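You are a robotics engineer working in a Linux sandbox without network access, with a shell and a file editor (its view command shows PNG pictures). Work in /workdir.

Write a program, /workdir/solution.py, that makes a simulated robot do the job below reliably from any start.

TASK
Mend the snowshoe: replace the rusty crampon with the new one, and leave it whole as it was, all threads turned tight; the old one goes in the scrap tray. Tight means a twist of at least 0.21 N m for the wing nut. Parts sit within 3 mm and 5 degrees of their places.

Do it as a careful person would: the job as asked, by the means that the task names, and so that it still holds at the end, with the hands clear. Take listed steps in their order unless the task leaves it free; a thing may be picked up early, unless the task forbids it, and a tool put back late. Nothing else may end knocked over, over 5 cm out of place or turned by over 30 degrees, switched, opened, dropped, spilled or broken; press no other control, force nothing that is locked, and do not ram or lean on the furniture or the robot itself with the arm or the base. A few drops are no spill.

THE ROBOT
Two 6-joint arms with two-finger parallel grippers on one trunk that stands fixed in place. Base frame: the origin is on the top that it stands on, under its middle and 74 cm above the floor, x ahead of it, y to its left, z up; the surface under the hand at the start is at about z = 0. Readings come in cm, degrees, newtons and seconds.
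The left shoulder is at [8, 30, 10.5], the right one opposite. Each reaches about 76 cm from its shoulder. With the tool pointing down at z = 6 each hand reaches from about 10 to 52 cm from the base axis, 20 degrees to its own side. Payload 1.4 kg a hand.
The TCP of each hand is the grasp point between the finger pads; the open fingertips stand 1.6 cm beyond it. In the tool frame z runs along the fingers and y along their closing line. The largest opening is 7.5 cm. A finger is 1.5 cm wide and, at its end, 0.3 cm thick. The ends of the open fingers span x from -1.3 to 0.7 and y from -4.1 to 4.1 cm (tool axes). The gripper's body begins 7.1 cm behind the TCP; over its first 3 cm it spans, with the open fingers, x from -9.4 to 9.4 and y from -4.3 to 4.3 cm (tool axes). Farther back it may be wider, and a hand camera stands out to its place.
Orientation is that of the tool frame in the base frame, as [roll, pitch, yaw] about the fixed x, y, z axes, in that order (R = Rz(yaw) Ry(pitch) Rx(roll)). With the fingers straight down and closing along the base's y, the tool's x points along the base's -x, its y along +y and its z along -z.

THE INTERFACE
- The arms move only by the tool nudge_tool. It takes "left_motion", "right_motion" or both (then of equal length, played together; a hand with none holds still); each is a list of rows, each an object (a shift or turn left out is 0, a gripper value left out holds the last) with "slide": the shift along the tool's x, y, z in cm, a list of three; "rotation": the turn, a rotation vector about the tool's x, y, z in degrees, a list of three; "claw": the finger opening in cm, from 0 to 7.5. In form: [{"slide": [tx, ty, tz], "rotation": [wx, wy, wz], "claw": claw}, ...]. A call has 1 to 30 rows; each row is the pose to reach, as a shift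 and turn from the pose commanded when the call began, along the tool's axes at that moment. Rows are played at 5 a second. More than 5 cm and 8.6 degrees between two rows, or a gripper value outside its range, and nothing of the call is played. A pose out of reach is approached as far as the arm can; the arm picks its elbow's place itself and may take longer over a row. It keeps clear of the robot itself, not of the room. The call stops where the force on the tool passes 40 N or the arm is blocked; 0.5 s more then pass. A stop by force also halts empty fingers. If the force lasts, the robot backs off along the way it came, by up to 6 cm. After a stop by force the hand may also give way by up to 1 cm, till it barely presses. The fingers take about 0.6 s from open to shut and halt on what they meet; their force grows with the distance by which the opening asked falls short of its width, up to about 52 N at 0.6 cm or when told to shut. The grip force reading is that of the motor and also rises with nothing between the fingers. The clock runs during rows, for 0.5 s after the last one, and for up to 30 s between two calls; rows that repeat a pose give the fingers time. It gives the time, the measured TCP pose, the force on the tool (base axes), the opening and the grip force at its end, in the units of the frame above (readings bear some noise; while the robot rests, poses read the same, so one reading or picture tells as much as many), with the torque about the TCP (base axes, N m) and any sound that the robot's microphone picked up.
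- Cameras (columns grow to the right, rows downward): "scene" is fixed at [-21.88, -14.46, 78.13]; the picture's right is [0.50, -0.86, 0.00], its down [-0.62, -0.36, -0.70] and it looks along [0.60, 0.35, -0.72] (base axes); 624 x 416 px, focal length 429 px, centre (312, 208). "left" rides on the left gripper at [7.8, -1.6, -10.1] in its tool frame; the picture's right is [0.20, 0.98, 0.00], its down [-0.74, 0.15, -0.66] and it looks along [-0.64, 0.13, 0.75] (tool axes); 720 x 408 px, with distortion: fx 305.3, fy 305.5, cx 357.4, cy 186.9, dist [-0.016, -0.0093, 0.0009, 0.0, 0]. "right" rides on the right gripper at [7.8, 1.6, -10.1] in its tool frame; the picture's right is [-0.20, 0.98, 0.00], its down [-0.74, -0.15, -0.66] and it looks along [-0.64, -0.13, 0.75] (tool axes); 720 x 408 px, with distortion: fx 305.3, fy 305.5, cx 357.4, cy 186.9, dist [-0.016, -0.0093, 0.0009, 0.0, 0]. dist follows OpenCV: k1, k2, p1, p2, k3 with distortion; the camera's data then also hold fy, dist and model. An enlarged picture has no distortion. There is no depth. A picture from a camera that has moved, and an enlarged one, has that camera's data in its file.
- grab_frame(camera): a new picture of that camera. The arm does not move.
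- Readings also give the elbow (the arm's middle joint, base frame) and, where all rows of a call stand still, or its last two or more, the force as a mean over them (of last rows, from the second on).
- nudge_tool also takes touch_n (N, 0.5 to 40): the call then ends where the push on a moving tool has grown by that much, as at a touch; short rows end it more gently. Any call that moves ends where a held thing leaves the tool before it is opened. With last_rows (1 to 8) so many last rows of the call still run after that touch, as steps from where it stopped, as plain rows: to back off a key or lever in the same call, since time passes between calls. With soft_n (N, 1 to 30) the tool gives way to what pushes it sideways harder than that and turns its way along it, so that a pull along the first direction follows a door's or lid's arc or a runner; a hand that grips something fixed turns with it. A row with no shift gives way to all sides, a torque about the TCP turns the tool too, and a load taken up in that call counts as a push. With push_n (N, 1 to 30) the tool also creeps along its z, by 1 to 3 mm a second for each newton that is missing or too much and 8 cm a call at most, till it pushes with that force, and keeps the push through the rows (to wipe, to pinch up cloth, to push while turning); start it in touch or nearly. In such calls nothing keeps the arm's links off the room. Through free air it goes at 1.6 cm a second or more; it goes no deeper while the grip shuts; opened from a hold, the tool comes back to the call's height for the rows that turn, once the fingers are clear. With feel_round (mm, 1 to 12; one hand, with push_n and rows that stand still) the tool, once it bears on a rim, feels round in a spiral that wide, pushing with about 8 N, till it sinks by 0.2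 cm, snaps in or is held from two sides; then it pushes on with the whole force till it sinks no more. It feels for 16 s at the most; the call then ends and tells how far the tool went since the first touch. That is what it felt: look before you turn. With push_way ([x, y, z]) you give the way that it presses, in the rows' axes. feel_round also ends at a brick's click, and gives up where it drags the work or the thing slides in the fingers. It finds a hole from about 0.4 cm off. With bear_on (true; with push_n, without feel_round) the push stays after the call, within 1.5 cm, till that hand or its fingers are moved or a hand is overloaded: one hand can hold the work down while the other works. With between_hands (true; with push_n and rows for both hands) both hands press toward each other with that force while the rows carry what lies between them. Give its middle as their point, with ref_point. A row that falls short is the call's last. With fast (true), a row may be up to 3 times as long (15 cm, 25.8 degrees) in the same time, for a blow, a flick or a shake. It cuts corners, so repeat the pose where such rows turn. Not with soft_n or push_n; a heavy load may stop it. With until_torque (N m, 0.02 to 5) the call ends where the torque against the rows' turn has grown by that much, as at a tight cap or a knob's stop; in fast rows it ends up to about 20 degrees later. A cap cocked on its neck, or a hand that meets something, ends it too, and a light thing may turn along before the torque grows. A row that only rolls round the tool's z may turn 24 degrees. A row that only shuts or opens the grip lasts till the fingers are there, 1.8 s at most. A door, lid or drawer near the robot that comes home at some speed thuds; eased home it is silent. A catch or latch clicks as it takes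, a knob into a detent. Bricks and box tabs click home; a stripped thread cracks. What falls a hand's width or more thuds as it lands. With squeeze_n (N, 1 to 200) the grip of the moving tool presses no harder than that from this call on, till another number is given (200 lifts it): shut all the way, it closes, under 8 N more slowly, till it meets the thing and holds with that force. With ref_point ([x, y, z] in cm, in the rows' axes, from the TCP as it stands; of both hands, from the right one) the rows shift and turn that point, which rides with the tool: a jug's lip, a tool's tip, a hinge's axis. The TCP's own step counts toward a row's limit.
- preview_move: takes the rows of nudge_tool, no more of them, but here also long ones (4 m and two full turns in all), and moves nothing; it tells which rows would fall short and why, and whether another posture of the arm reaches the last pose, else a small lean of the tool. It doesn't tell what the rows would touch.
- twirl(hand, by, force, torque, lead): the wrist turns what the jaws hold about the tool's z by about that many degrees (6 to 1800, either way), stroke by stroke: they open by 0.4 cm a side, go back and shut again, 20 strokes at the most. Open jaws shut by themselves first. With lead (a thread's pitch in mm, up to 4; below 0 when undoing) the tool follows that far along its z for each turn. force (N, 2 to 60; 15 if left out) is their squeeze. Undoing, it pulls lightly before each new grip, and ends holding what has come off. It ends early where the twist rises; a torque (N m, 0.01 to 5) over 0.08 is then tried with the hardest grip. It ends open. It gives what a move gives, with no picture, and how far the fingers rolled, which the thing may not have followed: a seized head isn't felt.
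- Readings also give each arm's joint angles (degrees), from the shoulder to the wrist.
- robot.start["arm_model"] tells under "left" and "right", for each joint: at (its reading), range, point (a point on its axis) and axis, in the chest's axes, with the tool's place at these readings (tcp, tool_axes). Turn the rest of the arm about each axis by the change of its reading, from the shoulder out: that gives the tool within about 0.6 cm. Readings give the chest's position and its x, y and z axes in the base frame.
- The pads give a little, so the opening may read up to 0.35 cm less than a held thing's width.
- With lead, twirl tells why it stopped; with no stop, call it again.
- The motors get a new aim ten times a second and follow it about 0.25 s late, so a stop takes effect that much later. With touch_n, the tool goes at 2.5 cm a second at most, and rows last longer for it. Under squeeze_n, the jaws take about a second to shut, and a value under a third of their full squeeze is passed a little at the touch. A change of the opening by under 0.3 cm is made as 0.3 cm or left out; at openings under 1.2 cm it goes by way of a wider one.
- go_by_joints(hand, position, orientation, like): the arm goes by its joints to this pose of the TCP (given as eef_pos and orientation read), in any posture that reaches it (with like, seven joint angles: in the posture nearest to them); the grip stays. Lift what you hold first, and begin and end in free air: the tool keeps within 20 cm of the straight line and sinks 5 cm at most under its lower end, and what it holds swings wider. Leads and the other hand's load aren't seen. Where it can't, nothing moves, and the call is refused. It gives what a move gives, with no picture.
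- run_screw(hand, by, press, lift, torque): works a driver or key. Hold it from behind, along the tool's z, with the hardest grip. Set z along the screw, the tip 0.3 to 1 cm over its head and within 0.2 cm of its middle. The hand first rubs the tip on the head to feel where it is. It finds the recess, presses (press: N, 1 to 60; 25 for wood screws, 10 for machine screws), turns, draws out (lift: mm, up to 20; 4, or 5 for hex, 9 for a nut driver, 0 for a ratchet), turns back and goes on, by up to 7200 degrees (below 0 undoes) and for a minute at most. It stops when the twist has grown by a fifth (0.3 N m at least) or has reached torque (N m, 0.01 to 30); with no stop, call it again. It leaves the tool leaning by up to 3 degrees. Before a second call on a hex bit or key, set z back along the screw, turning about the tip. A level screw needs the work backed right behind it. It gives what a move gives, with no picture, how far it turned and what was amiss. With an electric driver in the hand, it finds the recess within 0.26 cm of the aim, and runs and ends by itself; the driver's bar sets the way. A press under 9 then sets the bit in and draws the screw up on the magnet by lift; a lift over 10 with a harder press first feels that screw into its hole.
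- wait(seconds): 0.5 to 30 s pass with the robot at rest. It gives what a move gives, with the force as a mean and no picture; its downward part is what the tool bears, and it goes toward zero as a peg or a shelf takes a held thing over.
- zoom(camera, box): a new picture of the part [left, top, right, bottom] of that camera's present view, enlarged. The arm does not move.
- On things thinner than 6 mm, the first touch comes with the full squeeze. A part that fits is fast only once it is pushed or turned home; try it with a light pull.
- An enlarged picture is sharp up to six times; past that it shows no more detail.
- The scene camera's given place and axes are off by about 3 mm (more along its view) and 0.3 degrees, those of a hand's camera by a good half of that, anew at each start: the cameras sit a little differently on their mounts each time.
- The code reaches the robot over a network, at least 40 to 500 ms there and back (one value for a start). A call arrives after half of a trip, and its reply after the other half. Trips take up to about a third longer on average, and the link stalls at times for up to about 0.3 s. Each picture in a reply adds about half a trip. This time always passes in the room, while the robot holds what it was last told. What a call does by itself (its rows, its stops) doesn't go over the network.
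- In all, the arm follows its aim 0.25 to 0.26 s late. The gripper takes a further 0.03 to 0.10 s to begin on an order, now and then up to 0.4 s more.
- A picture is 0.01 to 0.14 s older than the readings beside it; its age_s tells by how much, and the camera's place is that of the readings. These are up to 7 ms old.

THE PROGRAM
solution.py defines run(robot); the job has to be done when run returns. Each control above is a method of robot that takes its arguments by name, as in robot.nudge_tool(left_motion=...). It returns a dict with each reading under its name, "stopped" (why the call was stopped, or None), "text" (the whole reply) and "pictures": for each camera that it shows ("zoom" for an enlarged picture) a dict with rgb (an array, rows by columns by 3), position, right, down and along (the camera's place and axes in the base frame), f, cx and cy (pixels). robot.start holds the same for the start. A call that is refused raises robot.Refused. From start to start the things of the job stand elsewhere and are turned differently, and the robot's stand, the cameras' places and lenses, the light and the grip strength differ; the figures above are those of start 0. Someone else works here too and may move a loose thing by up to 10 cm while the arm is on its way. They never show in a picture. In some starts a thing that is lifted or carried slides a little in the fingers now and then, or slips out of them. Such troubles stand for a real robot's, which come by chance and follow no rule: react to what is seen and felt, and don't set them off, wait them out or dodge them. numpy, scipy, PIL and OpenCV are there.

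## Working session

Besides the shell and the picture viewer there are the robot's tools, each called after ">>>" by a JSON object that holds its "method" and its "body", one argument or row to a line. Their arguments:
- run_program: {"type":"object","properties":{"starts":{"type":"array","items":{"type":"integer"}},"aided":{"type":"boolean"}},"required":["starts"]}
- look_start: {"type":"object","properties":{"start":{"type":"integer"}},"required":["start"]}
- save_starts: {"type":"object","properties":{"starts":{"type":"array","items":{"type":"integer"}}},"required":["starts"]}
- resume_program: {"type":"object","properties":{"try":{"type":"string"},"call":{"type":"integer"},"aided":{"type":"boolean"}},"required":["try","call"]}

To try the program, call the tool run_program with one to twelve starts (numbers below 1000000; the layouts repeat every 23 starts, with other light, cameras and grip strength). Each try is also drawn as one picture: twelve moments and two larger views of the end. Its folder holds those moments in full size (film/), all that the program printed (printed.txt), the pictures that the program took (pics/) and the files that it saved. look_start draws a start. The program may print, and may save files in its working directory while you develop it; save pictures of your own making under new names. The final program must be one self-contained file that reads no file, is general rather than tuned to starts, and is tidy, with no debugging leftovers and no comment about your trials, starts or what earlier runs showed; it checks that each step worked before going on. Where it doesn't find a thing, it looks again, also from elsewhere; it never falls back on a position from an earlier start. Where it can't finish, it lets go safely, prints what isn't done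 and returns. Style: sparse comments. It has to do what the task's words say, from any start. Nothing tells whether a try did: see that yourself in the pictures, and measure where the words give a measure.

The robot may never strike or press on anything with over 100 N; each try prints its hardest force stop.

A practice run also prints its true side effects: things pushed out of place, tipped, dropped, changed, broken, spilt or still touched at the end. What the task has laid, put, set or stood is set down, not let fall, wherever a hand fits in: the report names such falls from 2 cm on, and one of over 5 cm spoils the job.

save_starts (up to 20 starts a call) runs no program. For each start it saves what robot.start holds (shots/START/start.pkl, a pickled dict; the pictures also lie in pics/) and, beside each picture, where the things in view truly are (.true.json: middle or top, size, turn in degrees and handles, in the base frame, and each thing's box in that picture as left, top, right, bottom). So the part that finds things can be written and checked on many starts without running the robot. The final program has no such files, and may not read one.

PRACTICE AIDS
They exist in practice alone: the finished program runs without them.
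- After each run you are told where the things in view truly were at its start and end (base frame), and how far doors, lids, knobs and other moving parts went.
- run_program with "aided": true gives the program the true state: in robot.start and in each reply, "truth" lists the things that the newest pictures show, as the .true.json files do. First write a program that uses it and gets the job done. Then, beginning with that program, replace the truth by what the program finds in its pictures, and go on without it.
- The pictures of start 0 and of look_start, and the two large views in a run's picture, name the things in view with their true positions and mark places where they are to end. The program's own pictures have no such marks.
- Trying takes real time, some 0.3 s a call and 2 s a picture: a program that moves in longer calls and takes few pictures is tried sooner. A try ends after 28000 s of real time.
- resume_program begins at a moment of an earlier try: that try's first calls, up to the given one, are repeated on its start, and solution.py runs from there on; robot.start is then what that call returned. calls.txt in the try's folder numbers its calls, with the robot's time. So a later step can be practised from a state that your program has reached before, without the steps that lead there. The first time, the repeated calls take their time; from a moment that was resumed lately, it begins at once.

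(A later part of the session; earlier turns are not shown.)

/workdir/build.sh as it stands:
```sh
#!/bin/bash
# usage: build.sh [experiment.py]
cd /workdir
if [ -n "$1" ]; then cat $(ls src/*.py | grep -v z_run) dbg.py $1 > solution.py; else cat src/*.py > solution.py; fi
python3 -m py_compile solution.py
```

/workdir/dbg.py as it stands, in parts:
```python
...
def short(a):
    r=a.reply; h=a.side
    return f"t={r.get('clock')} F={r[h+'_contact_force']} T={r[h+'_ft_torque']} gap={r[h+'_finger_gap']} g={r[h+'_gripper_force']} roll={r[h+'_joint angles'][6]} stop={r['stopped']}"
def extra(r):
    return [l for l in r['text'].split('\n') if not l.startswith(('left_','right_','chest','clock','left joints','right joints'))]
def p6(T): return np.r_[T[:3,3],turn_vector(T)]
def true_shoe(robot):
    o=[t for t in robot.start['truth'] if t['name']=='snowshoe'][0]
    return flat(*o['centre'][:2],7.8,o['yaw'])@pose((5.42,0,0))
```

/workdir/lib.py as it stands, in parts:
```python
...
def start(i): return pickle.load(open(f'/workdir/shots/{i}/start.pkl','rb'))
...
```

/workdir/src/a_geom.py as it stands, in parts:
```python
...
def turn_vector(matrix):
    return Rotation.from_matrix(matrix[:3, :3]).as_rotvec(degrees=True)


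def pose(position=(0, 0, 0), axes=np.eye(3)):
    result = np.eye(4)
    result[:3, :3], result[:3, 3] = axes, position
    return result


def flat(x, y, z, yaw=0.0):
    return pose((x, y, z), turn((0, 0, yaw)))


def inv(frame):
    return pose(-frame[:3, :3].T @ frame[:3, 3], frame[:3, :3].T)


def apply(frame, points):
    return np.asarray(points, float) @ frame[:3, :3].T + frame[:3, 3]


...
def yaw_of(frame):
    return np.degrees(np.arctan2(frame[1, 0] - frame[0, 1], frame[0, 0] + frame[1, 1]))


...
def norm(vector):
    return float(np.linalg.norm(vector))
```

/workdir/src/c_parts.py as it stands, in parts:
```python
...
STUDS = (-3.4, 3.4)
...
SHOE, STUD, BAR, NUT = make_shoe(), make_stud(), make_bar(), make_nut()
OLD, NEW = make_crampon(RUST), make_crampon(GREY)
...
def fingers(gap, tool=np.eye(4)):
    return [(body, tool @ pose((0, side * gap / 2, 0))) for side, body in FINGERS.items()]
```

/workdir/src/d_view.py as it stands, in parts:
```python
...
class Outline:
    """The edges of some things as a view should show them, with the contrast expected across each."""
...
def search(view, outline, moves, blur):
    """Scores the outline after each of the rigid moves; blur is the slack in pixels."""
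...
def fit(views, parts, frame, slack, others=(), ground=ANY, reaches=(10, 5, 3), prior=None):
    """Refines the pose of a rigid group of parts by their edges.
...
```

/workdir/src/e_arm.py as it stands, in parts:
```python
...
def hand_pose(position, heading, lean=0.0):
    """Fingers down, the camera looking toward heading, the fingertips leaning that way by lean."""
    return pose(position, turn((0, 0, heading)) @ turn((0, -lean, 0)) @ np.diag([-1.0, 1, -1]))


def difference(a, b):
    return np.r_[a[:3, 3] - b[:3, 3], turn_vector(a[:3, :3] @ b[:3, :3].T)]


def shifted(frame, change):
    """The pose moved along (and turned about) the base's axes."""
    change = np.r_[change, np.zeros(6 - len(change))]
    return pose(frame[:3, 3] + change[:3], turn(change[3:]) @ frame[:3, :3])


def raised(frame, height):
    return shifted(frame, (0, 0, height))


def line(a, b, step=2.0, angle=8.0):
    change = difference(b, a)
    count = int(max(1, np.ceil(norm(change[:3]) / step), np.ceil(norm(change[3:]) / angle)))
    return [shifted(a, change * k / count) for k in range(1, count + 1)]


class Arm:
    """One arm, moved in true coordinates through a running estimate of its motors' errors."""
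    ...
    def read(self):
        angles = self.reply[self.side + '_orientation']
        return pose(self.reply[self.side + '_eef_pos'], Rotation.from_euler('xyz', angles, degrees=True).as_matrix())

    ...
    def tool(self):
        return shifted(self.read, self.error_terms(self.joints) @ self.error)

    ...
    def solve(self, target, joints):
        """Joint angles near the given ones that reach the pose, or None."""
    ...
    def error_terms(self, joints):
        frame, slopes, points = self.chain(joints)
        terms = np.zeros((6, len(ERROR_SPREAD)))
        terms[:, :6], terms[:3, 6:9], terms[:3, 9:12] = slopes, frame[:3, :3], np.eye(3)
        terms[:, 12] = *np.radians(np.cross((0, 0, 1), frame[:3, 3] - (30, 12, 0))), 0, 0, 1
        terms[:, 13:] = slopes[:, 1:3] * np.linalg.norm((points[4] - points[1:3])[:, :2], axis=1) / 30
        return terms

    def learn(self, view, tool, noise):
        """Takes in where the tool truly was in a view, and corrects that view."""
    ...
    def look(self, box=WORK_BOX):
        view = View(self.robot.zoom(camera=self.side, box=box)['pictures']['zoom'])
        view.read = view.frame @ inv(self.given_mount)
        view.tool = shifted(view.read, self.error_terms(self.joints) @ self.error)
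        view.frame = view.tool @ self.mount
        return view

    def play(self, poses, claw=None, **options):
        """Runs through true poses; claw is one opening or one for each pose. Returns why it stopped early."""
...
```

```bash
cd /workdir; cat src/d_view.py src/e_arm.py
```

```text
# ---------------------------------------------------------------- pictures

class View:
    """An undistorted picture with its camera's pose."""

    def __init__(self, picture):
        self.f, self.centre = picture['f'], np.array([picture['cx'], picture['cy']], float)
        self.rgb = picture['rgb']
        if 'dist' in picture:
            given = np.array([[self.f, 0, picture['cx']], [0, picture['fy'], picture['cy']], [0, 0, 1]])
            plain = np.array([[self.f, 0, picture['cx']], [0, self.f, picture['cy']], [0, 0, 1]])
            self.rgb = cv2.undistort(self.rgb, given, np.array(picture['dist'], float), None, plain)
        axes = np.column_stack([picture['right'], picture['down'], picture['along']])
        self.frame = pose(picture['position'], Rotation.from_matrix(axes).as_matrix())
        self.size = np.array(self.rgb.shape[1::-1])
        logs = np.log(cv2.GaussianBlur(self.rgb.astype(np.float32), (0, 0), 0.8) + 14)
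        red, green, blue = np.moveaxis(logs, 2, 0)
        self.look = np.dstack([red - green, green - blue, 0.5 * (logs.mean(2) - np.log(115))]).astype(np.float32)

    def project(self, points):
        local = (np.asarray(points, float) - self.frame[:3, 3]) @ self.frame[:3, :3]
        return self.centre + self.f * local[..., :2] / np.maximum(local[..., 2:], 0.1)

    def rays(self, pixels):
        plane = (np.asarray(pixels, float) - self.centre) / self.f
        return unit(np.concatenate([plane, np.ones_like(plane[..., :1])], -1)) @ self.frame[:3, :3].T

    def on_level(self, pixels, z):
        rays = self.rays(pixels)
        return self.frame[:3, 3] + rays * (z - self.frame[2, 3]) / np.minimum(rays[..., 2:], -1e-3)

    def shows(self, pixels, margin=0):
        return np.all((pixels >= margin) & (pixels <= self.size - 1 - margin), axis=-1)


def pick(image, pixels):
    return cv2.remap(image, pixels[..., 0].astype(np.float32), pixels[..., 1].astype(np.float32),
                     cv2.INTER_LINEAR, borderMode=cv2.BORDER_REPLICATE)


class Outline:
    """The edges of some things as a view should show them, with the contrast expected across each."""

    def __init__(self, view, things, others=(), ground=ANY, anywhere=False):
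        eye = view.frame[:3, 3]
        points, tangents, weights, inner = [], [], [], []
        for body, frame in things:
            s = body.samples
            to_eye = apply(inv(frame), eye) - s[:, :3]
            front_a, front_b = (s[:, 6:9] * to_eye).sum(1) > 0, (s[:, 9:12] * to_eye).sum(1) > 0
            s = s[np.where(s[:, 12] > 0, front_a | front_b, front_a != front_b)]
            points.append(apply(frame, s[:, :3]))
            tangents.append(s[:, 3:6] @ frame[:3, :3].T)
            inner.append(s[:, 13].astype(int))
            weights.append(s[:, 14])
        points, tangents, weights, inner = map(np.concatenate, (points, tangents, weights, inner))
        pixels = view.project(points)
        distance = np.linalg.norm(points - eye, axis=1)
        scene = [*things, *others]
        along = (view.project(points + 0.01 * tangents) - pixels) * distance[:, None] / (0.01 * view.f)
        weights = weights * np.minimum(np.linalg.norm(along, axis=1), 1)
        normals = unit(along[:, ::-1] * (1, -1))
        keep = (view.shows(pixels, 4) | anywhere) & ((points - eye) @ view.frame[:3, 2] > 1)
        keep[keep] = cast(eye, unit(points[keep] - eye), scene)[0] > distance[keep] - 0.04
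        points, pixels, normals, weights, inner = (v[keep] for v in (points, pixels, normals, weights, inner))
        (depth_a, colour_a, face_a), (depth_b, colour_b, face_b) = (
            cast(eye, view.rays(pixels + side * normals), scene) for side in (-1.5, 1.5))
        colour_a[np.isinf(depth_a)] = colour_b[np.isinf(depth_b)] = ground
        colour_b = np.where(inner >= 0, inner, colour_b)
        known = (colour_a > CHROME) & (colour_b > CHROME) & (colour_a != colour_b)
        alike = (colour_a == colour_b) & (inner < 0)
        weights = weights * np.where(alike, 0.4 * ((face_a * face_b).sum(1) < 0.85), 1)
        contrast = unit(LOOKS[colour_b] - LOOKS[colour_a]) * known[:, None]
        keep = weights > 0.05
        self.points, self.pixels, self.normals, self.weights, self.contrast, self.known, self.alike = (
            v[keep] for v in (points, pixels, normals, weights, contrast, known, alike))

    def strength(self, steps):
        """How well colour steps (edge, ..., 3) across the edges agree with what is expected, from 0 to 1."""
        shape = (-1,) + (1,) * (steps.ndim - 2)
        size = np.linalg.norm(steps, axis=-1)
        signed = (steps * self.contrast.reshape(*shape, 3)).sum(-1)
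        value = np.where(self.known.reshape(shape), np.maximum(1.4 * signed - 0.4 * size, 0), size)
        return value / (value + 0.15)


def search(view, outline, moves, blur):
    """Scores the outline after each of the rigid moves; blur is the slack in pixels."""
    soft = cv2.GaussianBlur(view.look, (0, 0), blur)
    gx, gy = (cv2.Sobel(soft, cv2.CV_32F, *order) * blur / 3.2 for order in ((1, 0), (0, 1)))
    scores = []
    for chunk in np.array_split(np.asarray(moves), len(moves) // 400 + 1):
        points = np.einsum('mij,nj->nmi', chunk[:, :3, :3], outline.points) + chunk[:, :3, 3]
        pixels = view.project(points)
        nx, ny = outline.normals.T[:, :, None, None]
        dx, dy = pick(gx, pixels), pick(gy, pixels)
        value = outline.strength(dx * nx + dy * ny) - 0.7 * outline.strength(dy * nx - dx * ny)
        scores.append(outline.weights @ (value * view.shows(pixels)) / outline.weights.sum())
    return np.concatenate(scores)


def edge_profiles(view, outline, reach):
    """Edge strength along each normal, at its local peaks, and the offsets of those peaks in pixels."""
    offsets = np.arange(-reach - 3, reach + 4.0)
    line = outline.pixels[:, None] + offsets[:, None] * outline.normals[:, None]
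    side = outline.normals[:, None, ::-1] * (1, -1)
    values = sum(pick(view.look, line + k * side) for k in (-1.5, 0, 1.5)) / 3
    value = outline.strength(0.5 * (values[:, 3:-1] + values[:, 4:] - values[:, 1:-3] - values[:, :-4]))
    value *= view.shows(line[:, 2:-2], 2)
    before, here, after = value[:, :-2], value[:, 1:-1], value[:, 2:]
    peak = (here > before) & (here >= after)
    shift = 0.5 * (before - after) / np.minimum(before - 2 * here + after, -1e-6)
    return here * peak, offsets[3:-3] + shift * peak


def fit(views, parts, frame, slack, others=(), ground=ANY, reaches=(10, 5, 3), prior=None):
    """Refines the pose of a rigid group of parts by their edges.

    slack gives the prior's spread along and about the group's own axes. Returns the pose and the share of
    edges that were found where it puts them.
    """
    prior = frame if prior is None else prior
    stiffness = 1 / np.square(slack)
    share = 0.0
    for reach in reaches:
        things = [(body, frame @ place) for body, place in parts]
        rows = []
        for view in views:
            outline = Outline(view, things, others, ground)
            if len(outline.points) < 8:
                continue
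            local = apply(inv(frame), outline.points)
            slopes = [((view.project(apply(frame @ nudge(step * 0.01), local)) - outline.pixels)
                       * outline.normals).sum(1) / 0.01 for step in np.eye(6)]
            rows.append((np.transpose(slopes), *edge_profiles(view, outline, reach), outline.weights, outline.alike))
        if not rows:
            return frame, 0.0
        slopes, peaks, offsets, weights, alike = (np.concatenate(column) for column in zip(*rows))
        away = inv(prior) @ frame
        away = np.r_[away[:3, 3], turn_vector(away)]
        step = np.zeros(6)
        for width in np.geomspace(reach * 0.6, max(0.8, reach * 0.2), 8):
            miss = offsets - (slopes @ step)[:, None]
            pull = peaks ** 2 * np.exp(-0.5 * (miss / width) ** 2)
            pull /= pull.sum(1, keepdims=True) + 0.03
            w = 0.25 * weights * pull.sum(1)
            target = (pull * offsets).sum(1) / np.maximum(pull.sum(1), 1e-9)
            step = np.linalg.solve(slopes.T @ (slopes * w[:, None]) + np.diag(stiffness),
                                   slopes.T @ (w * target) - stiffness * away)
        frame = frame @ nudge(step)
        found = (peaks * (np.abs(offsets - (slopes @ step)[:, None]) < 1.5)).max(1) > 0.25
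        share = float((weights * ~alike) @ found / max((weights * ~alike).sum(), 1e-6))
    return frame, share


def nudge(step):
    return pose(step[:3], turn(step[3:]))


# ---------------------------------------------------------------- arms

JOINTS = [0, 1, 3, 4, 5, 6]
WORK_BOX = [130, 0, 590, 260]
WIDE_BOX = [40, 0, 680, 362]
# Spread of the unseen errors: joint zeros, finger place, base shift and yaw, elbow and shoulder sag.
ERROR_SPREAD = np.array([2.0] * 6 + [0.15] * 3 + [0.7, 0.7, 0.3, 0.7] + [1.0] * 2)
ERROR_DRIFT = np.array([0.04, 0.02, 0.02, 0.04, 0.04, 0.06] + [0.002] * 3 + [0.04, 0.04, 0.03, 0.04] + [0.0] * 2)


class Unfinished(Exception):
    """A step could not be done."""


def hand_pose(position, heading, lean=0.0):
    """Fingers down, the camera looking toward heading, the fingertips leaning that way by lean."""
    return pose(position, turn((0, 0, heading)) @ turn((0, -lean, 0)) @ np.diag([-1.0, 1, -1]))


def difference(a, b):
    return np.r_[a[:3, 3] - b[:3, 3], turn_vector(a[:3, :3] @ b[:3, :3].T)]


def shifted(frame, change):
    """The pose moved along (and turned about) the base's axes."""
    change = np.r_[change, np.zeros(6 - len(change))]
    return pose(frame[:3, 3] + change[:3], turn(change[3:]) @ frame[:3, :3])


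def raised(frame, height):
    return shifted(frame, (0, 0, height))


def line(a, b, step=2.0, angle=8.0):
    change = difference(b, a)
    count = int(max(1, np.ceil(norm(change[:3]) / step), np.ceil(norm(change[3:]) / angle)))
    return [shifted(a, change * k / count) for k in range(1, count + 1)]


class Arm:
    """One arm, moved in true coordinates through a running estimate of its motors' errors."""

    def __init__(self, robot, side):
        self.robot, self.side, self.reply = robot, side, robot.start
        model = robot.start['arm_model'][side]
        chest = np.array(robot.start['chest position'], float)
        self.zero = np.array(model['at'])[JOINTS]
        self.limits = np.array(model['range'])[JOINTS]
        self.axes = unit(np.array(model['axis'])[JOINTS])
        self.points = np.array(model['point'])[JOINTS] + chest
        self.rest = pose(model['tcp'] + chest, Rotation.from_matrix(np.transpose(model['tool_axes'])).as_matrix())
        self.error, self.spread = np.zeros(len(ERROR_SPREAD)), np.diag(ERROR_SPREAD ** 2)
        self.command = self.read
        view = View(robot.start['pictures'][side])
        self.given_mount = view.frame = inv(self.read) @ view.frame
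        offset, _ = fit([view], fingers(self.gap), pose(), [0.2] * 3 + [0.1] * 3, reaches=(10, 6, 3, 3))
        self.mount = inv(offset) @ self.given_mount

    @property
    def read(self):
        angles = self.reply[self.side + '_orientation']
        return pose(self.reply[self.side + '_eef_pos'], Rotation.from_euler('xyz', angles, degrees=True).as_matrix())

    @property
    def joints(self):
        return np.array(self.reply[self.side + '_joint angles'])[JOINTS]

    @property
    def gap(self):
        return self.reply[self.side + '_finger_gap']

    @property
    def tool(self):
        return shifted(self.read, self.error_terms(self.joints) @ self.error)

    @property
    def goal(self):
        return shifted(self.command, self.error_terms(self.joints) @ self.error)

    def chain(self, joints):
        """The tool's pose, its slopes by each joint, and a point on each joint's axis."""
        frame, axes, points = np.eye(4), [], []
        for axis, point, axes_turn in zip(self.axes, self.points, turn(self.axes * (joints - self.zero)[:, None])):
            axes.append(frame[:3, :3] @ axis)
            points.append(apply(frame, point))
            frame = frame @ pose(point - axes_turn @ point, axes_turn)
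        frame, axes, points = frame @ self.rest, np.array(axes), np.array(points)
        return frame, np.vstack([np.radians(np.cross(axes, frame[:3, 3] - points)).T, axes.T]), points

    def solve(self, target, joints):
        """Joint angles near the given ones that reach the pose, or None."""
        for _ in range(25):
            frame, slopes, _ = self.chain(joints)
            miss = difference(target, frame)
            if np.abs(miss).max() < 0.03:
                return joints
            step = np.linalg.solve(slopes.T @ slopes + 1e-4 * np.eye(6), slopes.T @ miss)
            joints = joints + step * min(1, 30 / np.abs(step).max())
        return None

    def error_terms(self, joints):
        frame, slopes, points = self.chain(joints)
        terms = np.zeros((6, len(ERROR_SPREAD)))
        terms[:, :6], terms[:3, 6:9], terms[:3, 9:12] = slopes, frame[:3, :3], np.eye(3)
        terms[:, 12] = *np.radians(np.cross((0, 0, 1), frame[:3, 3] - (30, 12, 0))), 0, 0, 1
        terms[:, 13:] = slopes[:, 1:3] * np.linalg.norm((points[4] - points[1:3])[:, :2], axis=1) / 30
        return terms

    def learn(self, view, tool, noise):
        """Takes in where the tool truly was in a view, and corrects that view."""
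        terms = self.error_terms(self.joints)
        self.spread += np.diag(ERROR_DRIFT ** 2)
        gain = self.spread @ terms.T @ np.linalg.inv(terms @ self.spread @ terms.T + np.diag(np.square(noise)))
        self.error += gain @ (difference(tool, view.read) - terms @ self.error)
        self.spread -= gain @ terms @ self.spread
        view.tool, view.frame = tool, tool @ self.mount

    def look(self, box=WORK_BOX):
        view = View(self.robot.zoom(camera=self.side, box=box)['pictures']['zoom'])
        view.read = view.frame @ inv(self.given_mount)
        view.tool = shifted(view.read, self.error_terms(self.joints) @ self.error)
        view.frame = view.tool @ self.mount
        return view

    def play(self, poses, claw=None, **options):
        """Runs through true poses; claw is one opening or one for each pose. Returns why it stopped early."""
        claws = claw if isinstance(claw, list) else [claw] * len(poses)
        joints, last, steps = self.joints, self.command, []
        for target, opening in zip(poses, claws):
            solved = self.solve(target, joints)
            joints = joints if solved is None else solved
            command = shifted(target, -self.error_terms(joints) @ self.error)
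            steps += [(part, opening) for part in line(last, command, 4.8, 24 if options.get('fast') else 8.4)]
            last = command
        for first in range(0, len(steps), 30):
            rows = []
            for command, opening in steps[first:first + 30]:
                step = inv(self.command) @ command
                rows.append({'slide': step[:3, 3].tolist(), 'rotation': turn_vector(step).tolist()})
                if opening is not None:
                    rows[-1]['claw'] = float(opening)
            self.reply = self.robot.nudge_tool(**{self.side + '_motion': rows}, **options)
            lag = difference(self.read, command)
            stopped = self.reply['stopped'] or ('fell short' if norm(lag[:3]) > 2.5 or norm(lag[3:]) > 8 else None)
            self.command = self.read if stopped or 'push_n' in options else command
            if stopped:
                return stopped
        return None

    def go(self, target, claw=None, step=2.0, **options):
        return self.play(line(self.goal, target, step, 7.5), claw, **options)

    def settle(self, target, claw=None, size=0.5):
        """Goes to a pose and circles in on it, which shakes off the joints' friction."""
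        circling = [shifted(target, size * (1 - k / 13) * np.array(
            [np.cos(k * np.pi / 2), np.sin(k * np.pi / 2), (-1) ** k, 0, 0, 0])) for k in range(14)]
        stopped = self.play(line(self.goal, target, 2.5, 7.5) + circling, claw)
        self.command = pose(self.read[:3, 3], self.command[:3, :3])
        return stopped

    def grip(self, claw, **options):
        return self.play([self.goal] * 2, claw, **options)
```

```bash
cd /workdir; cat dbg.py lib.py e5h.py e7.py; cat tile.py
```

```text
import pickle, time
np.set_printoptions(precision=2,suppress=True,linewidth=170)
def short(a):
    r=a.reply; h=a.side
    return f"t={r.get('clock')} F={r[h+'_contact_force']} T={r[h+'_ft_torque']} gap={r[h+'_finger_gap']} g={r[h+'_gripper_force']} roll={r[h+'_joint angles'][6]} stop={r['stopped']}"
def extra(r):
    return [l for l in r['text'].split('\n') if not l.startswith(('left_','right_','chest','clock','left joints','right joints'))]
def p6(T): return np.r_[T[:3,3],turn_vector(T)]
def true_shoe(robot):
    o=[t for t in robot.start['truth'] if t['name']=='snowshoe'][0]
    return flat(*o['centre'][:2],7.8,o['yaw'])@pose((5.42,0,0))
import glob
exec(''.join(open(f).read() for f in sorted(glob.glob('/workdir/src/*.py')) if not f.endswith('z_run.py')))
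import json,pickle,time
from dev import load,save
np.set_printoptions(precision=2,suppress=True,linewidth=170)
def toolpose(r,h='left'):
    return pose(r[h+'_eef_pos'],Rotation.from_euler('xyz',r[h+'_orientation'],degrees=True).as_matrix())
def truth(i):
    t={}
    for c in ('scene','left','right'):
        for o in json.load(open(f'/workdir/shots/{i}/pics/000_{c}.true.json'))['things']:
            if 'centre' in o and o['centre'] not in [q['centre'] for q in t.get(o['name'],[])]: t.setdefault(o['name'],[]).append(o)
    return t
def trueS(i):
    t=truth(i); o=t['snowshoe'][0]; return flat(*o['centre'][:2],7.8,o['yaw'])@pose((5.42,0,0))
def start(i): return pickle.load(open(f'/workdir/shots/{i}/start.pkl','rb'))
def overlay(view,things,others=(),k=1,ground=ANY,im=None,col=None):
    o=Outline(view,things,others,ground)
    if im is None: im=cv2.resize(view.rgb,None,fx=k,fy=k,interpolation=cv2.INTER_CUBIC)
    for p,kn,al in zip(o.pixels,o.known,o.alike):
        q=(p+0.5)*k-0.5
        cv2.circle(im,(int(q[0]*16),int(q[1]*16)),14,col or ((0,255,0) if kn else (255,0,255) if al else (0,255,255)),-1,cv2.LINE_AA,4)
    return im
def run(robot):
    L=Arm(robot,'left'); S=true_shoe(robot)
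    nuts=[pose((x,0,.8)) for x in STUDS]
    def locate(first=False):
        v=L.look(); oth=fingers(L.gap,v.tool)
        G=[(SHOE,pose()),(OLD,pose()),(BAR,pose((0,0,.3)))]
        oth+=[(NUT,S@n) for n in nuts]
        T=S
        if first:
            o=Outline(v,[(b,T@p) for b,p in G[1:3]],oth)
            mv=[pose(v.frame[:3,:3]@(x,y,0)) for x in np.arange(-1.5,1.5,.1) for y in np.arange(-1.5,1.5,.1)]
            T=mv[search(v,o,mv,4).argmax()]@T
            T,sh=fit([v],G[1:3],T,[1,1,1,6,6,6],oth,reaches=(15,10))
        T,sh=fit([v],G,T,[1,1,1,6,6,6],oth,reaches=(12,6,4,3))
        d=difference(S@inv(T)@v.tool,v.tool)
        L.learn(v,S@inv(T)@v.tool,[.02]*3+[.06]*3)
        oth=fingers(L.gap,v.tool)+[(b,S@p) for b,p in G]
        o=Outline(v,[(NUT,S@nuts[0])],oth)
        N=S@nuts[0]
        mv=[N@flat(0,0,z,a)@inv(N) for z in np.arange(-.3,.31,.05) for a in range(-24,25,3)]
        N=mv[search(v,o,mv,2).argmax()]@N
        N,s2=fit([v],[(NUT,pose())],N,[.05,.05,.3,.5,.5,10],oth,reaches=(6,4,3))
        nuts[0]=inv(S)@N
        print('  look',d,round(sh,2),'nut',p6(nuts[0]),round(s2,2),'tool in nut',(inv(N)@v.tool)[:3,3])
        return v
    L.go(shifted(L.goal,(-2,0,4.5)))
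    az=np.degrees(np.arctan2(S[1,3]-30,S[0,3]-6)); y0=yaw_of(S)
    st=apply(S,(STUDS[0],0,0))
    def H(head,z): return hand_pose(st+(0,0,z),head)
def run(robot):
    L=Arm(robot,'left'); S=true_shoe(robot)
    L.go(shifted(L.goal,(-2,0,4.5)))
    az=np.degrees(np.arctan2(S[1,3]-30,S[0,3]-6))
    st=apply(S,(0,0,7)); rng=np.random.default_rng(0)
    def cone(T,a,n,per):
        return [shifted(T,a*(1-k/n)*np.array([0,0,0,np.cos(k*2*np.pi/per),np.sin(k*2*np.pi/per),np.cos(k*2*np.pi/per+.8)])) for k in range(n+1)]
    def joint(T,a,n,per):
        q=L.solve(T,L.joints); _,J,_=L.chain(q)
        return [shifted(T,J@(np.array([.7,.7,-1,1,1,1.5])*a*(1-k/n)*np.cos(k*2*np.pi/per))) for k in range(n+1)]
    def oneway(T,a):
        q=L.solve(T,L.joints); _,J,_=L.chain(q)
        return [shifted(T,J@(np.array([1,-1,-1,1,1,1.5])*a*f)) for f in (1,1,1,.8,.6,.4,.2,0)]
    modes={'cone2.5/16/4':lambda T:cone(T,2.5,16,4),'cone2/24/6':lambda T:cone(T,2,24,6),'joint1.3/16/4':lambda T:joint(T,1.3,16,4),'joint1.3/16/2':lambda T:joint(T,1.3,16,2),'joint1/28/4':lambda T:joint(T,1,28,4),'oneway':lambda T:oneway(T,1.5),
      'circle':lambda T:[shifted(T,.6*(1-k/16)*np.array([np.cos(k*np.pi/2),np.sin(k*np.pi/2),(-1)**k,0,0,0])) for k in range(17)]}
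    for base in (-70,):
      L.go(hand_pose(st,az+base))
      for name,f in modes.items():
        errs=[]
        for k in range(6):
            T=hand_pose(st+rng.uniform(-.7,.7,3),az+base+rng.uniform(-6,6))
            L.play([T]+f(T)); errs.append(difference(L.read,L.command))
        print(name.ljust(14),np.mean(errs,0),np.std(errs,0))
import sys
from PIL import Image, ImageDraw
out=sys.argv[1]; cols=int(sys.argv[2]); fs=sys.argv[3:]
ims=[Image.open(f).convert('RGB') for f in fs]
w=max(i.width for i in ims); h=max(i.height for i in ims)
rows=(len(ims)+cols-1)//cols
M=Image.new('RGB',(w*cols,h*rows))
for j,(im,f) in enumerate(zip(ims,fs)):
    ImageDraw.Draw(im).text((3,3),f[-40:],fill=(255,255,0))
    M.paste(im,(w*(j%cols),h*(j//cols)))
M.save(out)
```

```bash
cd /workdir; cat e5.py; cat runs/011_start5/calls.txt | head -20; python3 -c "
from lib import *
s=start(0); print(s['arm_model']['left']); print(s['text'][:1500])"
```

```text
def run(robot):
    L=Arm(robot,'left'); S=true_shoe(robot)
    nuts=[pose((x,0,.8)) for x in STUDS]
    def locate(first=False):
        v=L.look(); oth=fingers(L.gap,v.tool)
        G=[(SHOE,pose()),(OLD,pose()),(BAR,pose((0,0,.3)))]
        oth+=[(NUT,S@n) for n in nuts]
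        T=S
        if first:
            o=Outline(v,[(b,T@p) for b,p in G[1:3]],oth)
            mv=[pose(v.frame[:3,:3]@(x,y,0)) for x in np.arange(-1.5,1.5,.1) for y in np.arange(-1.5,1.5,.1)]
            T=mv[search(v,o,mv,4).argmax()]@T
            T,sh=fit([v],G[1:3],T,[1,1,1,6,6,6],oth,reaches=(15,10))
        T,sh=fit([v],G,T,[1,1,1,6,6,6],oth,reaches=(12,6,4,3))
        d=difference(S@inv(T)@v.tool,v.tool)
        L.learn(v,S@inv(T)@v.tool,[.02]*3+[.06]*3)
        oth=fingers(L.gap,v.tool)+[(b,S@p) for b,p in G]
        o=Outline(v,[(NUT,S@nuts[0])],oth)
        N=S@nuts[0]
        mv=[N@flat(0,0,z,a)@inv(N) for z in np.arange(-.3,.31,.05) for a in range(-24,25,3)]
        N=mv[search(v,o,mv,2).argmax()]@N
        N,s2=fit([v],[(NUT,pose())],N,[.05,.05,.3,.5,.5,10],oth,reaches=(6,4,3))
        nuts[0]=inv(S)@N
        print('  look',d,round(sh,2),'nut',p6(nuts[0]),round(s2,2),'tool in nut',(inv(N)@v.tool)[:3,3])
        return v
    L.go(shifted(L.goal,(-2,0,4.5)))
    az=np.degrees(np.arctan2(S[1,3]-30,S[0,3]-6)); y0=yaw_of(S)
    st=apply(S,(STUDS[0],0,0))
    def H(head,z): return hand_pose(st+(0,0,z),head)
    L.settle(H(az,6.5),4.2); locate(True)
    L.settle(H(az+80,6.2)); locate()
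    L.settle(H(az-80,6.2)); locate()
    for k in range(5):
        w=y0+yaw_of(nuts[0])+90
        head=az-90+wrap(w-(az-90)+15,180)-15
        if head>az-20: head-=180
        head=az+wrap(w-az+20,180)-20-0
        head=[h for h in (w+180*i for i in range(-4,5)) if -110<=h-az<70][0]
        z=nuts[0][2,3]+1.35+1.45
        L.settle(H(head,z+1.8),4.2); locate()
        L.go(H(head,z),step=.6); locate()
        L.grip(0,squeeze_n=30); print('grip',short(L))
        by=min(180,az+105-head)
        for part in range(3):
            L.play([H(head+by*(part+j/8)/3,z) for j in range(1,9)]); print('  turned',round(by*(part+1)/3),short(L),difference(L.tool,L.goal),extra(L.reply))
        nuts[0]=nuts[0]@flat(0,0,0,by); locate()
        L.grip(4.2); L.go(H(head+by,z+1.8)); locate()
        L.go(H(az,z+1.8))
1 1.4 s nudge_tool
2 4.9 s nudge_tool
3 9.3 s nudge_tool
4 13.9 s nudge_tool
5 18.6 s nudge_tool
6 23.0 s nudge_tool
7 27.5 s nudge_tool
8 32.0 s nudge_tool
9 38.0 s nudge_tool
10 44.1 s nudge_tool
11 50.1 s nudge_tool
12 56.2 s nudge_tool
13 62.3 s nudge_tool
14 68.3 s nudge_tool
15 72.9 s nudge_tool
16 77.4 s nudge_tool
17 81.9 s nudge_tool
18 86.3 s nudge_tool
19 90.8 s nudge_tool
20 95.2 s nudge_tool
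{'at': [0.49, 25.53, 0.01, 72.83, 82.4, 89.71, 0.54], 'range': [[-148.0, 173.0], [-88.0, 118.0], [0.0, 0.0], [2.0, 175.0], [-88.0, 88.0], [2.0, 178.0], [-118.0, 118.0]], 'point': [[6.0, 30.0, -4.09], [8.0, 29.98, 0.0], [8.0, 29.98, 0.0], [19.38, 29.88, 23.83], [44.49, 29.67, 26.2], [48.34, 29.64, 18.75], [44.34, 29.66, 15.27]], 'axis': [[0.0, 0.0, -1.0], [0.0085, 1.0, 0.0], [0.0, 0.0, 0.0], [0.0085, 1.0, 0.0], [0.0085, 1.0, 0.0], [0.9999, -0.0085, -0.0132], [0.0133, 0.0049, 0.9999]], 'slides': [False, False, False, False, False, False, False], 'tcp': [39.77, 29.59, 2.23], 'tool_axes': [[-0.9999, -0.0009, 0.0133], [-0.001, 1.0, -0.0049], [-0.0133, -0.0049, -0.9999]]}
clock: 0.0
left_eef_pos: [39.8, 29.59, 12.72]
left_orientation: [-179.7, -0.8, -179.9]
left_contact_force: [-0.5, 0.2, -0.2]
left_ft_torque: [-0.03, 0.01, -0.01]
left_finger_gap: 7.49
left_gripper_force: 0.2
left_joint angles: [0.5, 25.5, 0.0, 72.8, 82.4, 89.7, 0.5]
left_elbow: [19.42, 29.89, 34.31]
right_eef_pos: [39.85, -29.6, 12.76]
right_orientation: [179.7, -1.1, -179.8]
right_contact_force: [0.6, -0.2, 0.5]
right_ft_torque: [0.03, -0.01, 0.0]
right_finger_gap: 7.49
right_gripper_force: 0.2
right_joint angles: [0.5, 26.1, 0.0, 72.0, 83.0, 89.7, 0.4]
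right_elbow: [19.61, -29.89, 34.21]
chest position: [-0.01, 0.0, 10.5]
chest axes: [[1.0, 0.0, 0.0], [0.0, 1.0, 0.0], [0.0, 0.0, 1.0]]
```

View /workdir/start0/pics/000_scene.png

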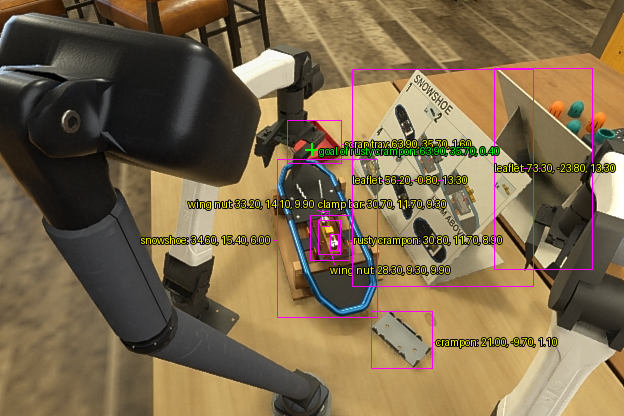

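```bash
cd /workdir; cat > e8.py <<'E'
def run(robot):
    L=Arm(robot,'left'); S=true_shoe(robot)
    def raw(rows,**k):
        try:
            L.reply=robot.nudge_tool(left_motion=rows,**k)
        except robot.Refused as e:
            print('refused',e); return
        print(short(L),p6(L.read)[:3],L.joints,extra(L.reply), [k for k in L.reply if not k.startswith(('left','right'))])
    print(p6(L.read))
    r=robot.preview_move(left_motion=[{'slide':[0,0,-4]},{'slide':[0,0,-8]}]); print(r['text'], list(r))
    raw([{'slide':[0,0,-4]},{'slide':[0,0,-8]}])
    raw([{'slide':[0,0,4]}])
    raw([{'slide':[0,0,2]}])
    raw([{'slide':[0,0,0.01*k],'rotation':[0,0,-22.5*k]} for k in range(1,5)])
    raw([{'rotation':[0,0,22.5*k]} for k in range(1,9)])
    raw([{'slide':[0,0,0.1*k],'rotation':[0,0,-22.5*k]} for k in range(1,9)],fast=True)
    raw([{'slide':[0,0,-0.2*k],'rotation':[0,0,22.5*k]} for k in range(1,9)])
    raw([{'claw':3}])
    raw([{'claw':2}],squeeze_n=30)
    raw([{'claw':3}])
E
./build.sh e8.py
```

```text
(no output)
```

>>> {"method": "run_program", "body": {
  "starts": [5],
  "aided": true
}}

```text
start 5: the program ran to its end; ended at 14 s after 11 calls; force stops 1, the hardest at 40 N; side effects: sn shoe is still touched; picture: runs/012_start5/film.png
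truly, at the start (base frame, cm): crampon middle [27.9, -9.1, 1.1], turned -45.0 degrees; clamp bar middle [33.5, 20.0, 9.3], turned -90.0 degrees; wing nut middle [33.5, 23.4, 9.9], turned -90.0 degrees; wing nut middle [33.5, 16.6, 9.9], turned -90.0 degrees; rusty crampon middle [33.5, 20.0, 8.9], turned -90.0 degrees; scrap top [30.1, 62.6, 0.4], turned -106.0 degrees; snowshoe middle [33.5, 25.4, 6.0], turned -90.0 degrees; leaflet middle [58.6, 30.8, 13.3], turned -80.0 degrees; scrap tray middle [30.1, 62.6, 1.6], turned -106.0 degrees
truly, at the end (base frame, cm): crampon middle [27.9, -9.1, 1.1], turned -45.0 degrees; clamp bar middle [33.6, 18.6, 9.3], turned -90.0 degrees; wing nut middle [33.6, 22.0, 9.9], turned -90.0 degrees; wing nut middle [33.6, 15.2, 9.9], turned -90.0 degrees; rusty crampon middle [33.6, 18.6, 8.9], turned -90.0 degrees; scrap top [30.1, 62.6, 0.4], turned -106.0 degrees; snowshoe middle [33.7, 23.9, 6.0], turned -90.0 degrees; leaflet middle [58.6, 30.8, 13.3], turned -80.0 degrees; scrap tray middle [30.1, 62.6, 1.6], turned -106.0 degrees
est axes', 'truth', 'pictures']
t=2.3 F=[1.5, 0.3, 2.4] T=[-0.01, 0.0, -0.03] gap=7.49 g=0.1 roll=0.6 stop=None [39.86 29.49 11.08] [ 0.6 25.7 76.5 78.8 89.6  0.6] [] ['stopped', 'text', 'clock', 'chest position', 'chest axes', 'truth', 'pictures']
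t=3.4 F=[3.6, 0.3, 7.1] T=[-0.18, -0.06, -0.01] gap=7.49 g=0.0 roll=0.6 stop=None [39.79 29.53  9.48] [ 0.5 25.7 80.1 75.3 89.6  0.6] [] ['stopped', 'text', 'clock', 'chest position', 'chest axes', 'truth', 'pictures']
t=5.0 F=[5.9, 1.7, 3.0] T=[-0.09, 0.12, -0.1] gap=7.49 g=0.1 roll=82.7 stop=None [39.31 29.51  8.86] [-6.9 16.3 94.3 71.5 89.6 82.7] [] ['stopped', 'text', 'clock', 'chest position', 'chest axes', 'truth', 'pictures']
t=7.5 F=[-1.4, 1.1, -0.7] T=[0.01, -0.05, -0.06] gap=7.49 g=0.1 roll=-63.8 stop=stopped in row 8 (left hand): the force on the tool passed its limit at 40 N (the readings are from after the stop); the commanded pose is now the measured one [41.02 29.14  8.89] [  7.1  19.   90.2  68.3  88.4 -63.8] ['stops so far: 1, the hardest at 40 N', 'stopped in row 8 (left hand): the force on the tool passed its limit at 40 N (the readings are from after the stop); the commanded pose is now the measured one'] ['stopped', 'text', 'clock', 'chest position', 'chest axes', 'stops so far', 'stopped in row 8 (left hand)', 'truth', 'pictures']
t=10.0 F=[2.9, 4.1, 9.7] T=[-0.11, 0.3, -0.18] gap=7.49 g=0.2 roll=101.6 stop=None [40.8  30.05  9.1 ] [ -7.4  12.3  98.9  66.5  89.6 101.6] ['stops so far: 1, the hardest at 40 N'] ['stopped', 'text', 'clock', 'chest position', 'chest axes', 'stops so far', 'truth', 'pictures']
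refused row 1 steps farther than a row can; nothing moved
t=11.6 F=[-0.3, 3.4, 7.0] T=[0.03, 0.19, -0.06] gap=3.01 g=0.9 roll=101.2 stop=None [39.96 29.5   8.9 ] [ -7.3  12.5  99.3  68.1  88.1 101.2] ['stops so far: 1, the hardest at 40 N'] ['stopped', 'text', 'clock', 'chest position', 'chest axes', 'stops so far', 'truth', 'pictures']
t=12.8 F=[-2.0, 1.7, 4.7] T=[0.01, 0.12, -0.07] gap=2.08 g=0.8 roll=101.8 stop=None [40.33 29.48  8.88] [ -7.2  12.4  99.4  67.   88.3 101.8] ['stops so far: 1, the hardest at 40 N'] ['stopped', 'text', 'clock', 'chest position', 'chest axes', 'stops so far', 'truth', 'pictures']
t=14.0 F=[-1.3, 1.4, 5.1] T=[-0.01, 0.15, -0.07] gap=2.98 g=0.3 roll=101.9 stop=None [40.7  29.55  8.92] [ -7.2  12.3  99.5  66.2  88.3 101.9] ['stops so far: 1, the hardest at 40 N'] ['stopped', 'text', 'clock', 'chest position', 'chest axes', 'stops so far', 'truth', 'pictures']
```

```bash
cd /workdir; head -c 1800 runs/012_start5/printed.txt
```

```text
[  39.61   29.58   12.34    0.16 -178.8     0.63]
left hand would fall short: row 1, 2 (row 1: joint 4 at its end (1 is at the shoulder); short by 1.5 cm and 0.0 degrees; no clear posture reaches the last pose from here; it does with the tool turned by [0.0, -15.0, 0.0] degrees about the base axes) ['stopped', 'text', 'left hand would fall short', 'truth', 'pictures']
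t=1.2 F=[-6.3, 0.4, -2.4] T=[0.01, -0.01, -0.04] gap=7.49 g=0.2 roll=0.6 stop=None [39.51 29.53 14.94] [ 0.5 25.8 67.4 87.8 89.6  0.6] ['left hand out of reach, approached as far as the arm can: row 1 (row 1: joint 4 at its end (1 is at the shoulder); short by 1.4 cm and 0.0 degrees)'] ['stopped', 'text', 'clock', 'chest position', 'chest axes', 'truth', 'pictures']
t=2.3 F=[1.5, 0.3, 2.4] T=[-0.01, 0.0, -0.03] gap=7.49 g=0.1 roll=0.6 stop=None [39.86 29.49 11.08] [ 0.6 25.7 76.5 78.8 89.6  0.6] [] ['stopped', 'text', 'clock', 'chest position', 'chest axes', 'truth', 'pictures']
t=3.4 F=[3.6, 0.3, 7.1] T=[-0.18, -0.06, -0.01] gap=7.49 g=0.0 roll=0.6 stop=None [39.79 29.53  9.48] [ 0.5 25.7 80.1 75.3 89.6  0.6] [] ['stopped', 'text', 'clock', 'chest position', 'chest axes', 'truth', 'pictures']
t=5.0 F=[5.9, 1.7, 3.0] T=[-0.09, 0.12, -0.1] gap=7.49 g=0.1 roll=82.7 stop=None [39.31 29.51  8.86] [-6.9 16.3 94.3 71.5 89.6 82.7] [] ['stopped', 'text', 'clock', 'chest position', 'chest axes', 'truth', 'pictures']
t=7.5 F=[-1.4, 1.1, -0.7] T=[0.01, -0.05, -0.06] gap=7.49 g=0.1 roll=-63.8 stop=stopped in row 8 (left hand): the force on the tool passed its limit at 40 N (the readings are from after the stop); the commanded pose is now the measured one [41.02 29.14  8.89] [  7.1  19.   90.2  68.3  88.4 -63.8] ['stops so far: 1, the hardest at 40 N', 'stopped in row 8 (left hand): the force on the tool passed its lim
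```

```bash
cd /workdir; python3 - <<'E'
import re
s=open('src/e_arm.py').read()
a=s.index("    def play(self"); 
s=s[:a]+'''    def play(self, poses, claw=None, **options):
        """Runs through true poses; claw is one opening or one for each pose. Returns why it stopped early."""
        claws = claw if isinstance(claw, list) else [claw] * len(poses)
        joints, last, steps = self.joints, self.command, []
        for target, opening in zip(poses, claws):
            solved = self.solve(target, joints)
            joints = joints if solved is None else solved
            command = shifted(target, -self.error_terms(joints) @ self.error)
            steps += [(part, opening) for part in line(last, command, 4.8, 24 if options.get('fast') else 8.4)]
            last = command
        for first in range(0, len(steps), 30):
            rows = []
            for command, opening in steps[first:first + 30]:
                step = inv(self.command) @ command
                rows.append({'slide': step[:3, 3].tolist(), 'rotation': turn_vector(step).tolist()})
                if opening is not None:
                    rows[-1]['claw'] = float(opening)
            self.reply = self.robot.nudge_tool(**{self.side + '_motion': rows}, **options)
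            lag = difference(self.read, command)
            stopped = self.reply['stopped'] or ('fell short' if norm(lag[:3]) > 2.5 or norm(lag[3:]) > 8 else None)
            unsure = stopped or 'push_n' in options or 'out of reach' in self.reply['text']
            self.command = self.read if unsure else command
            if stopped:
                return stopped
        return None

    def go(self, target, claw=None, step=2.0, **options):
        return self.play(line(self.goal, target, step, 7.5), claw, **options)

    def settle(self, target, claw=None, within=0.1, rows=18):
        """Goes to a pose and wobbles about it, which shakes off the joints' friction."""
        for _ in range(3):
            stopped = self.play(line(self.goal, target, 2.5, 7.5) + wobble(target, 2.0, rows), claw)
            self.command = self.read
            if stopped or norm(difference(self.tool, target)[:3]) < within:
                break
        return stopped

    def grip(self, claw, **options):
        return self.play([self.goal], claw, **options)
'''
s=s.replace('''class Arm:
''','''def wobble(frame, angle, rows):
    """Poses that lean round in a narrowing cone about the frame's origin."""
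    phases = np.arange(rows + 1) * np.pi / 3
    return [shifted(frame, angle * (1 - k / rows) * np.array([0, 0, 0, np.cos(p), np.sin(p), np.cos(p + 0.8)]))
            for k, p in enumerate(phases)]


class Arm:
''')
open('src/e_arm.py','w').write(s)
E
cat > e9.py <<'E'
def run(robot):
    L=Arm(robot,'left'); S=true_shoe(robot)
    nuts=[pose((x,0,.8)) for x in STUDS]
    log=[]
    def locate(first=False):
        v=L.look(); oth=fingers(L.gap,v.tool)
        G=[(SHOE,pose()),(OLD,pose()),(BAR,pose((0,0,.3)))]
        oth+=[(NUT,S@n) for n in nuts]
        T=S
        if first:
            o=Outline(v,[(b,T@p) for b,p in G[1:3]],oth)
            mv=[pose(v.frame[:3,:3]@(x,y,0)) for x in np.arange(-1.5,1.5,.1) for y in np.arange(-1.5,1.5,.1)]
            T=mv[search(v,o,mv,4).argmax()]@T
            T,sh=fit([v],G[1:3],T,[1,1,1,6,6,6],oth,reaches=(15,10))
        T,sh=fit([v],G,T,[1,1,1,6,6,6],oth,reaches=(12,6,4,3))
        d=difference(S@inv(T)@v.tool,v.tool)
        L.learn(v,S@inv(T)@v.tool,[.02]*3+[.06]*3)
        oth=fingers(L.gap,v.tool)+[(b,S@p) for b,p in G]
        N=S@flat(STUDS[0],0,nuts[0][2,3],yaw_of(nuts[0]))
        o=Outline(v,[(NUT,N)],oth)
        mv=[N@flat(0,0,z,a)@inv(N) for z in np.arange(-.2,.21,.05) for a in range(-24,25,3)]
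        N=mv[search(v,o,mv,2).argmax()]@N
        N,s2=fit([v],[(NUT,pose())],N,[.02,.02,.3,.5,.5,10],oth,reaches=(6,4,3))
        nuts[0]=inv(S)@N
        print('  look',d,round(sh,2),'nut',p6(nuts[0]),round(s2,2),'tool in nut',(inv(N)@v.tool)[:3,3])
        return v
    az=np.degrees(np.arctan2(S[1,3]-30,S[0,3]-6)); y0=yaw_of(S)
    st=apply(S,(STUDS[0],0,0))
    def H(head,z): return hand_pose(st+(0,0,z),head)
    def arc(a,b,z,step=15): 
        n=int(np.ceil(abs(b-a)/step))+1
        return [H(h,z) for h in np.linspace(a,b,n)]
    L.go(raised(L.goal,1.5))
    L.settle(H(az,5.8),3.8,1); locate(True)
    L.play(arc(az,az+80,5.6),fast=True); locate()
    L.play(arc(az+80,az-80,5.6),fast=True); locate()
    now=az-80
    for k in range(30):
        w=y0+yaw_of(nuts[0])+90
        head=az-112+(w-(az-112))%180
        z=nuts[0][2,3]+2.75
        if k==0:
            L.play(arc(now,head,5.4),fast=True); L.settle(H(head,5.2)); locate(); L.go(H(head,z),step=.6); L.settle(H(head,z))
        else: L.play([H(head,z)]*2,3.9)
        pre=difference(L.tool,H(head,z))
        L.grip(0,squeeze_n=30); print(k,'grip',short(L),pre,difference(L.tool,H(head,z)))
        by=min(180,az+108-head)
        N=S@nuts[0]; held=inv(N)@L.tool; z0=L.tool[2,3]
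        n=int(np.ceil(by/15))
        L.play([N@flat(0,0,by*j/n/3600,by*j/n)@held for j in range(1,n+1)],fast=True); print('  turned',round(by),short(L),difference(L.tool,L.goal),extra(L.reply))
        nuts[0]=nuts[0]@flat(0,0,by/3600,by)
        if nuts[0][2,3]>1.3:
            G0=L.goal; z0=L.tool[2,3]
            L.play([raised(G0,.4),raised(G0,.8),raised(G0,.8)]); print('  pull',short(L),round(L.tool[2,3]-z0,2))
            v=locate()
            if L.tool[2,3]-z0>.55 and nuts[0][2,3]>2.05: print('free'); break
            L.play([raised(G0,.4),G0])
        zz=max(z,4.5); back=az-112+(head+by-(az-112))%180
        L.play([L.goal,H(head+by,zz)]+arc(head+by,back,zz,20),[4.0,4.0]+[5.0]*len(arc(head+by,back,zz,20)),fast=True)
        locate()
E
./build.sh e9.py
```

```text
(no output)
```

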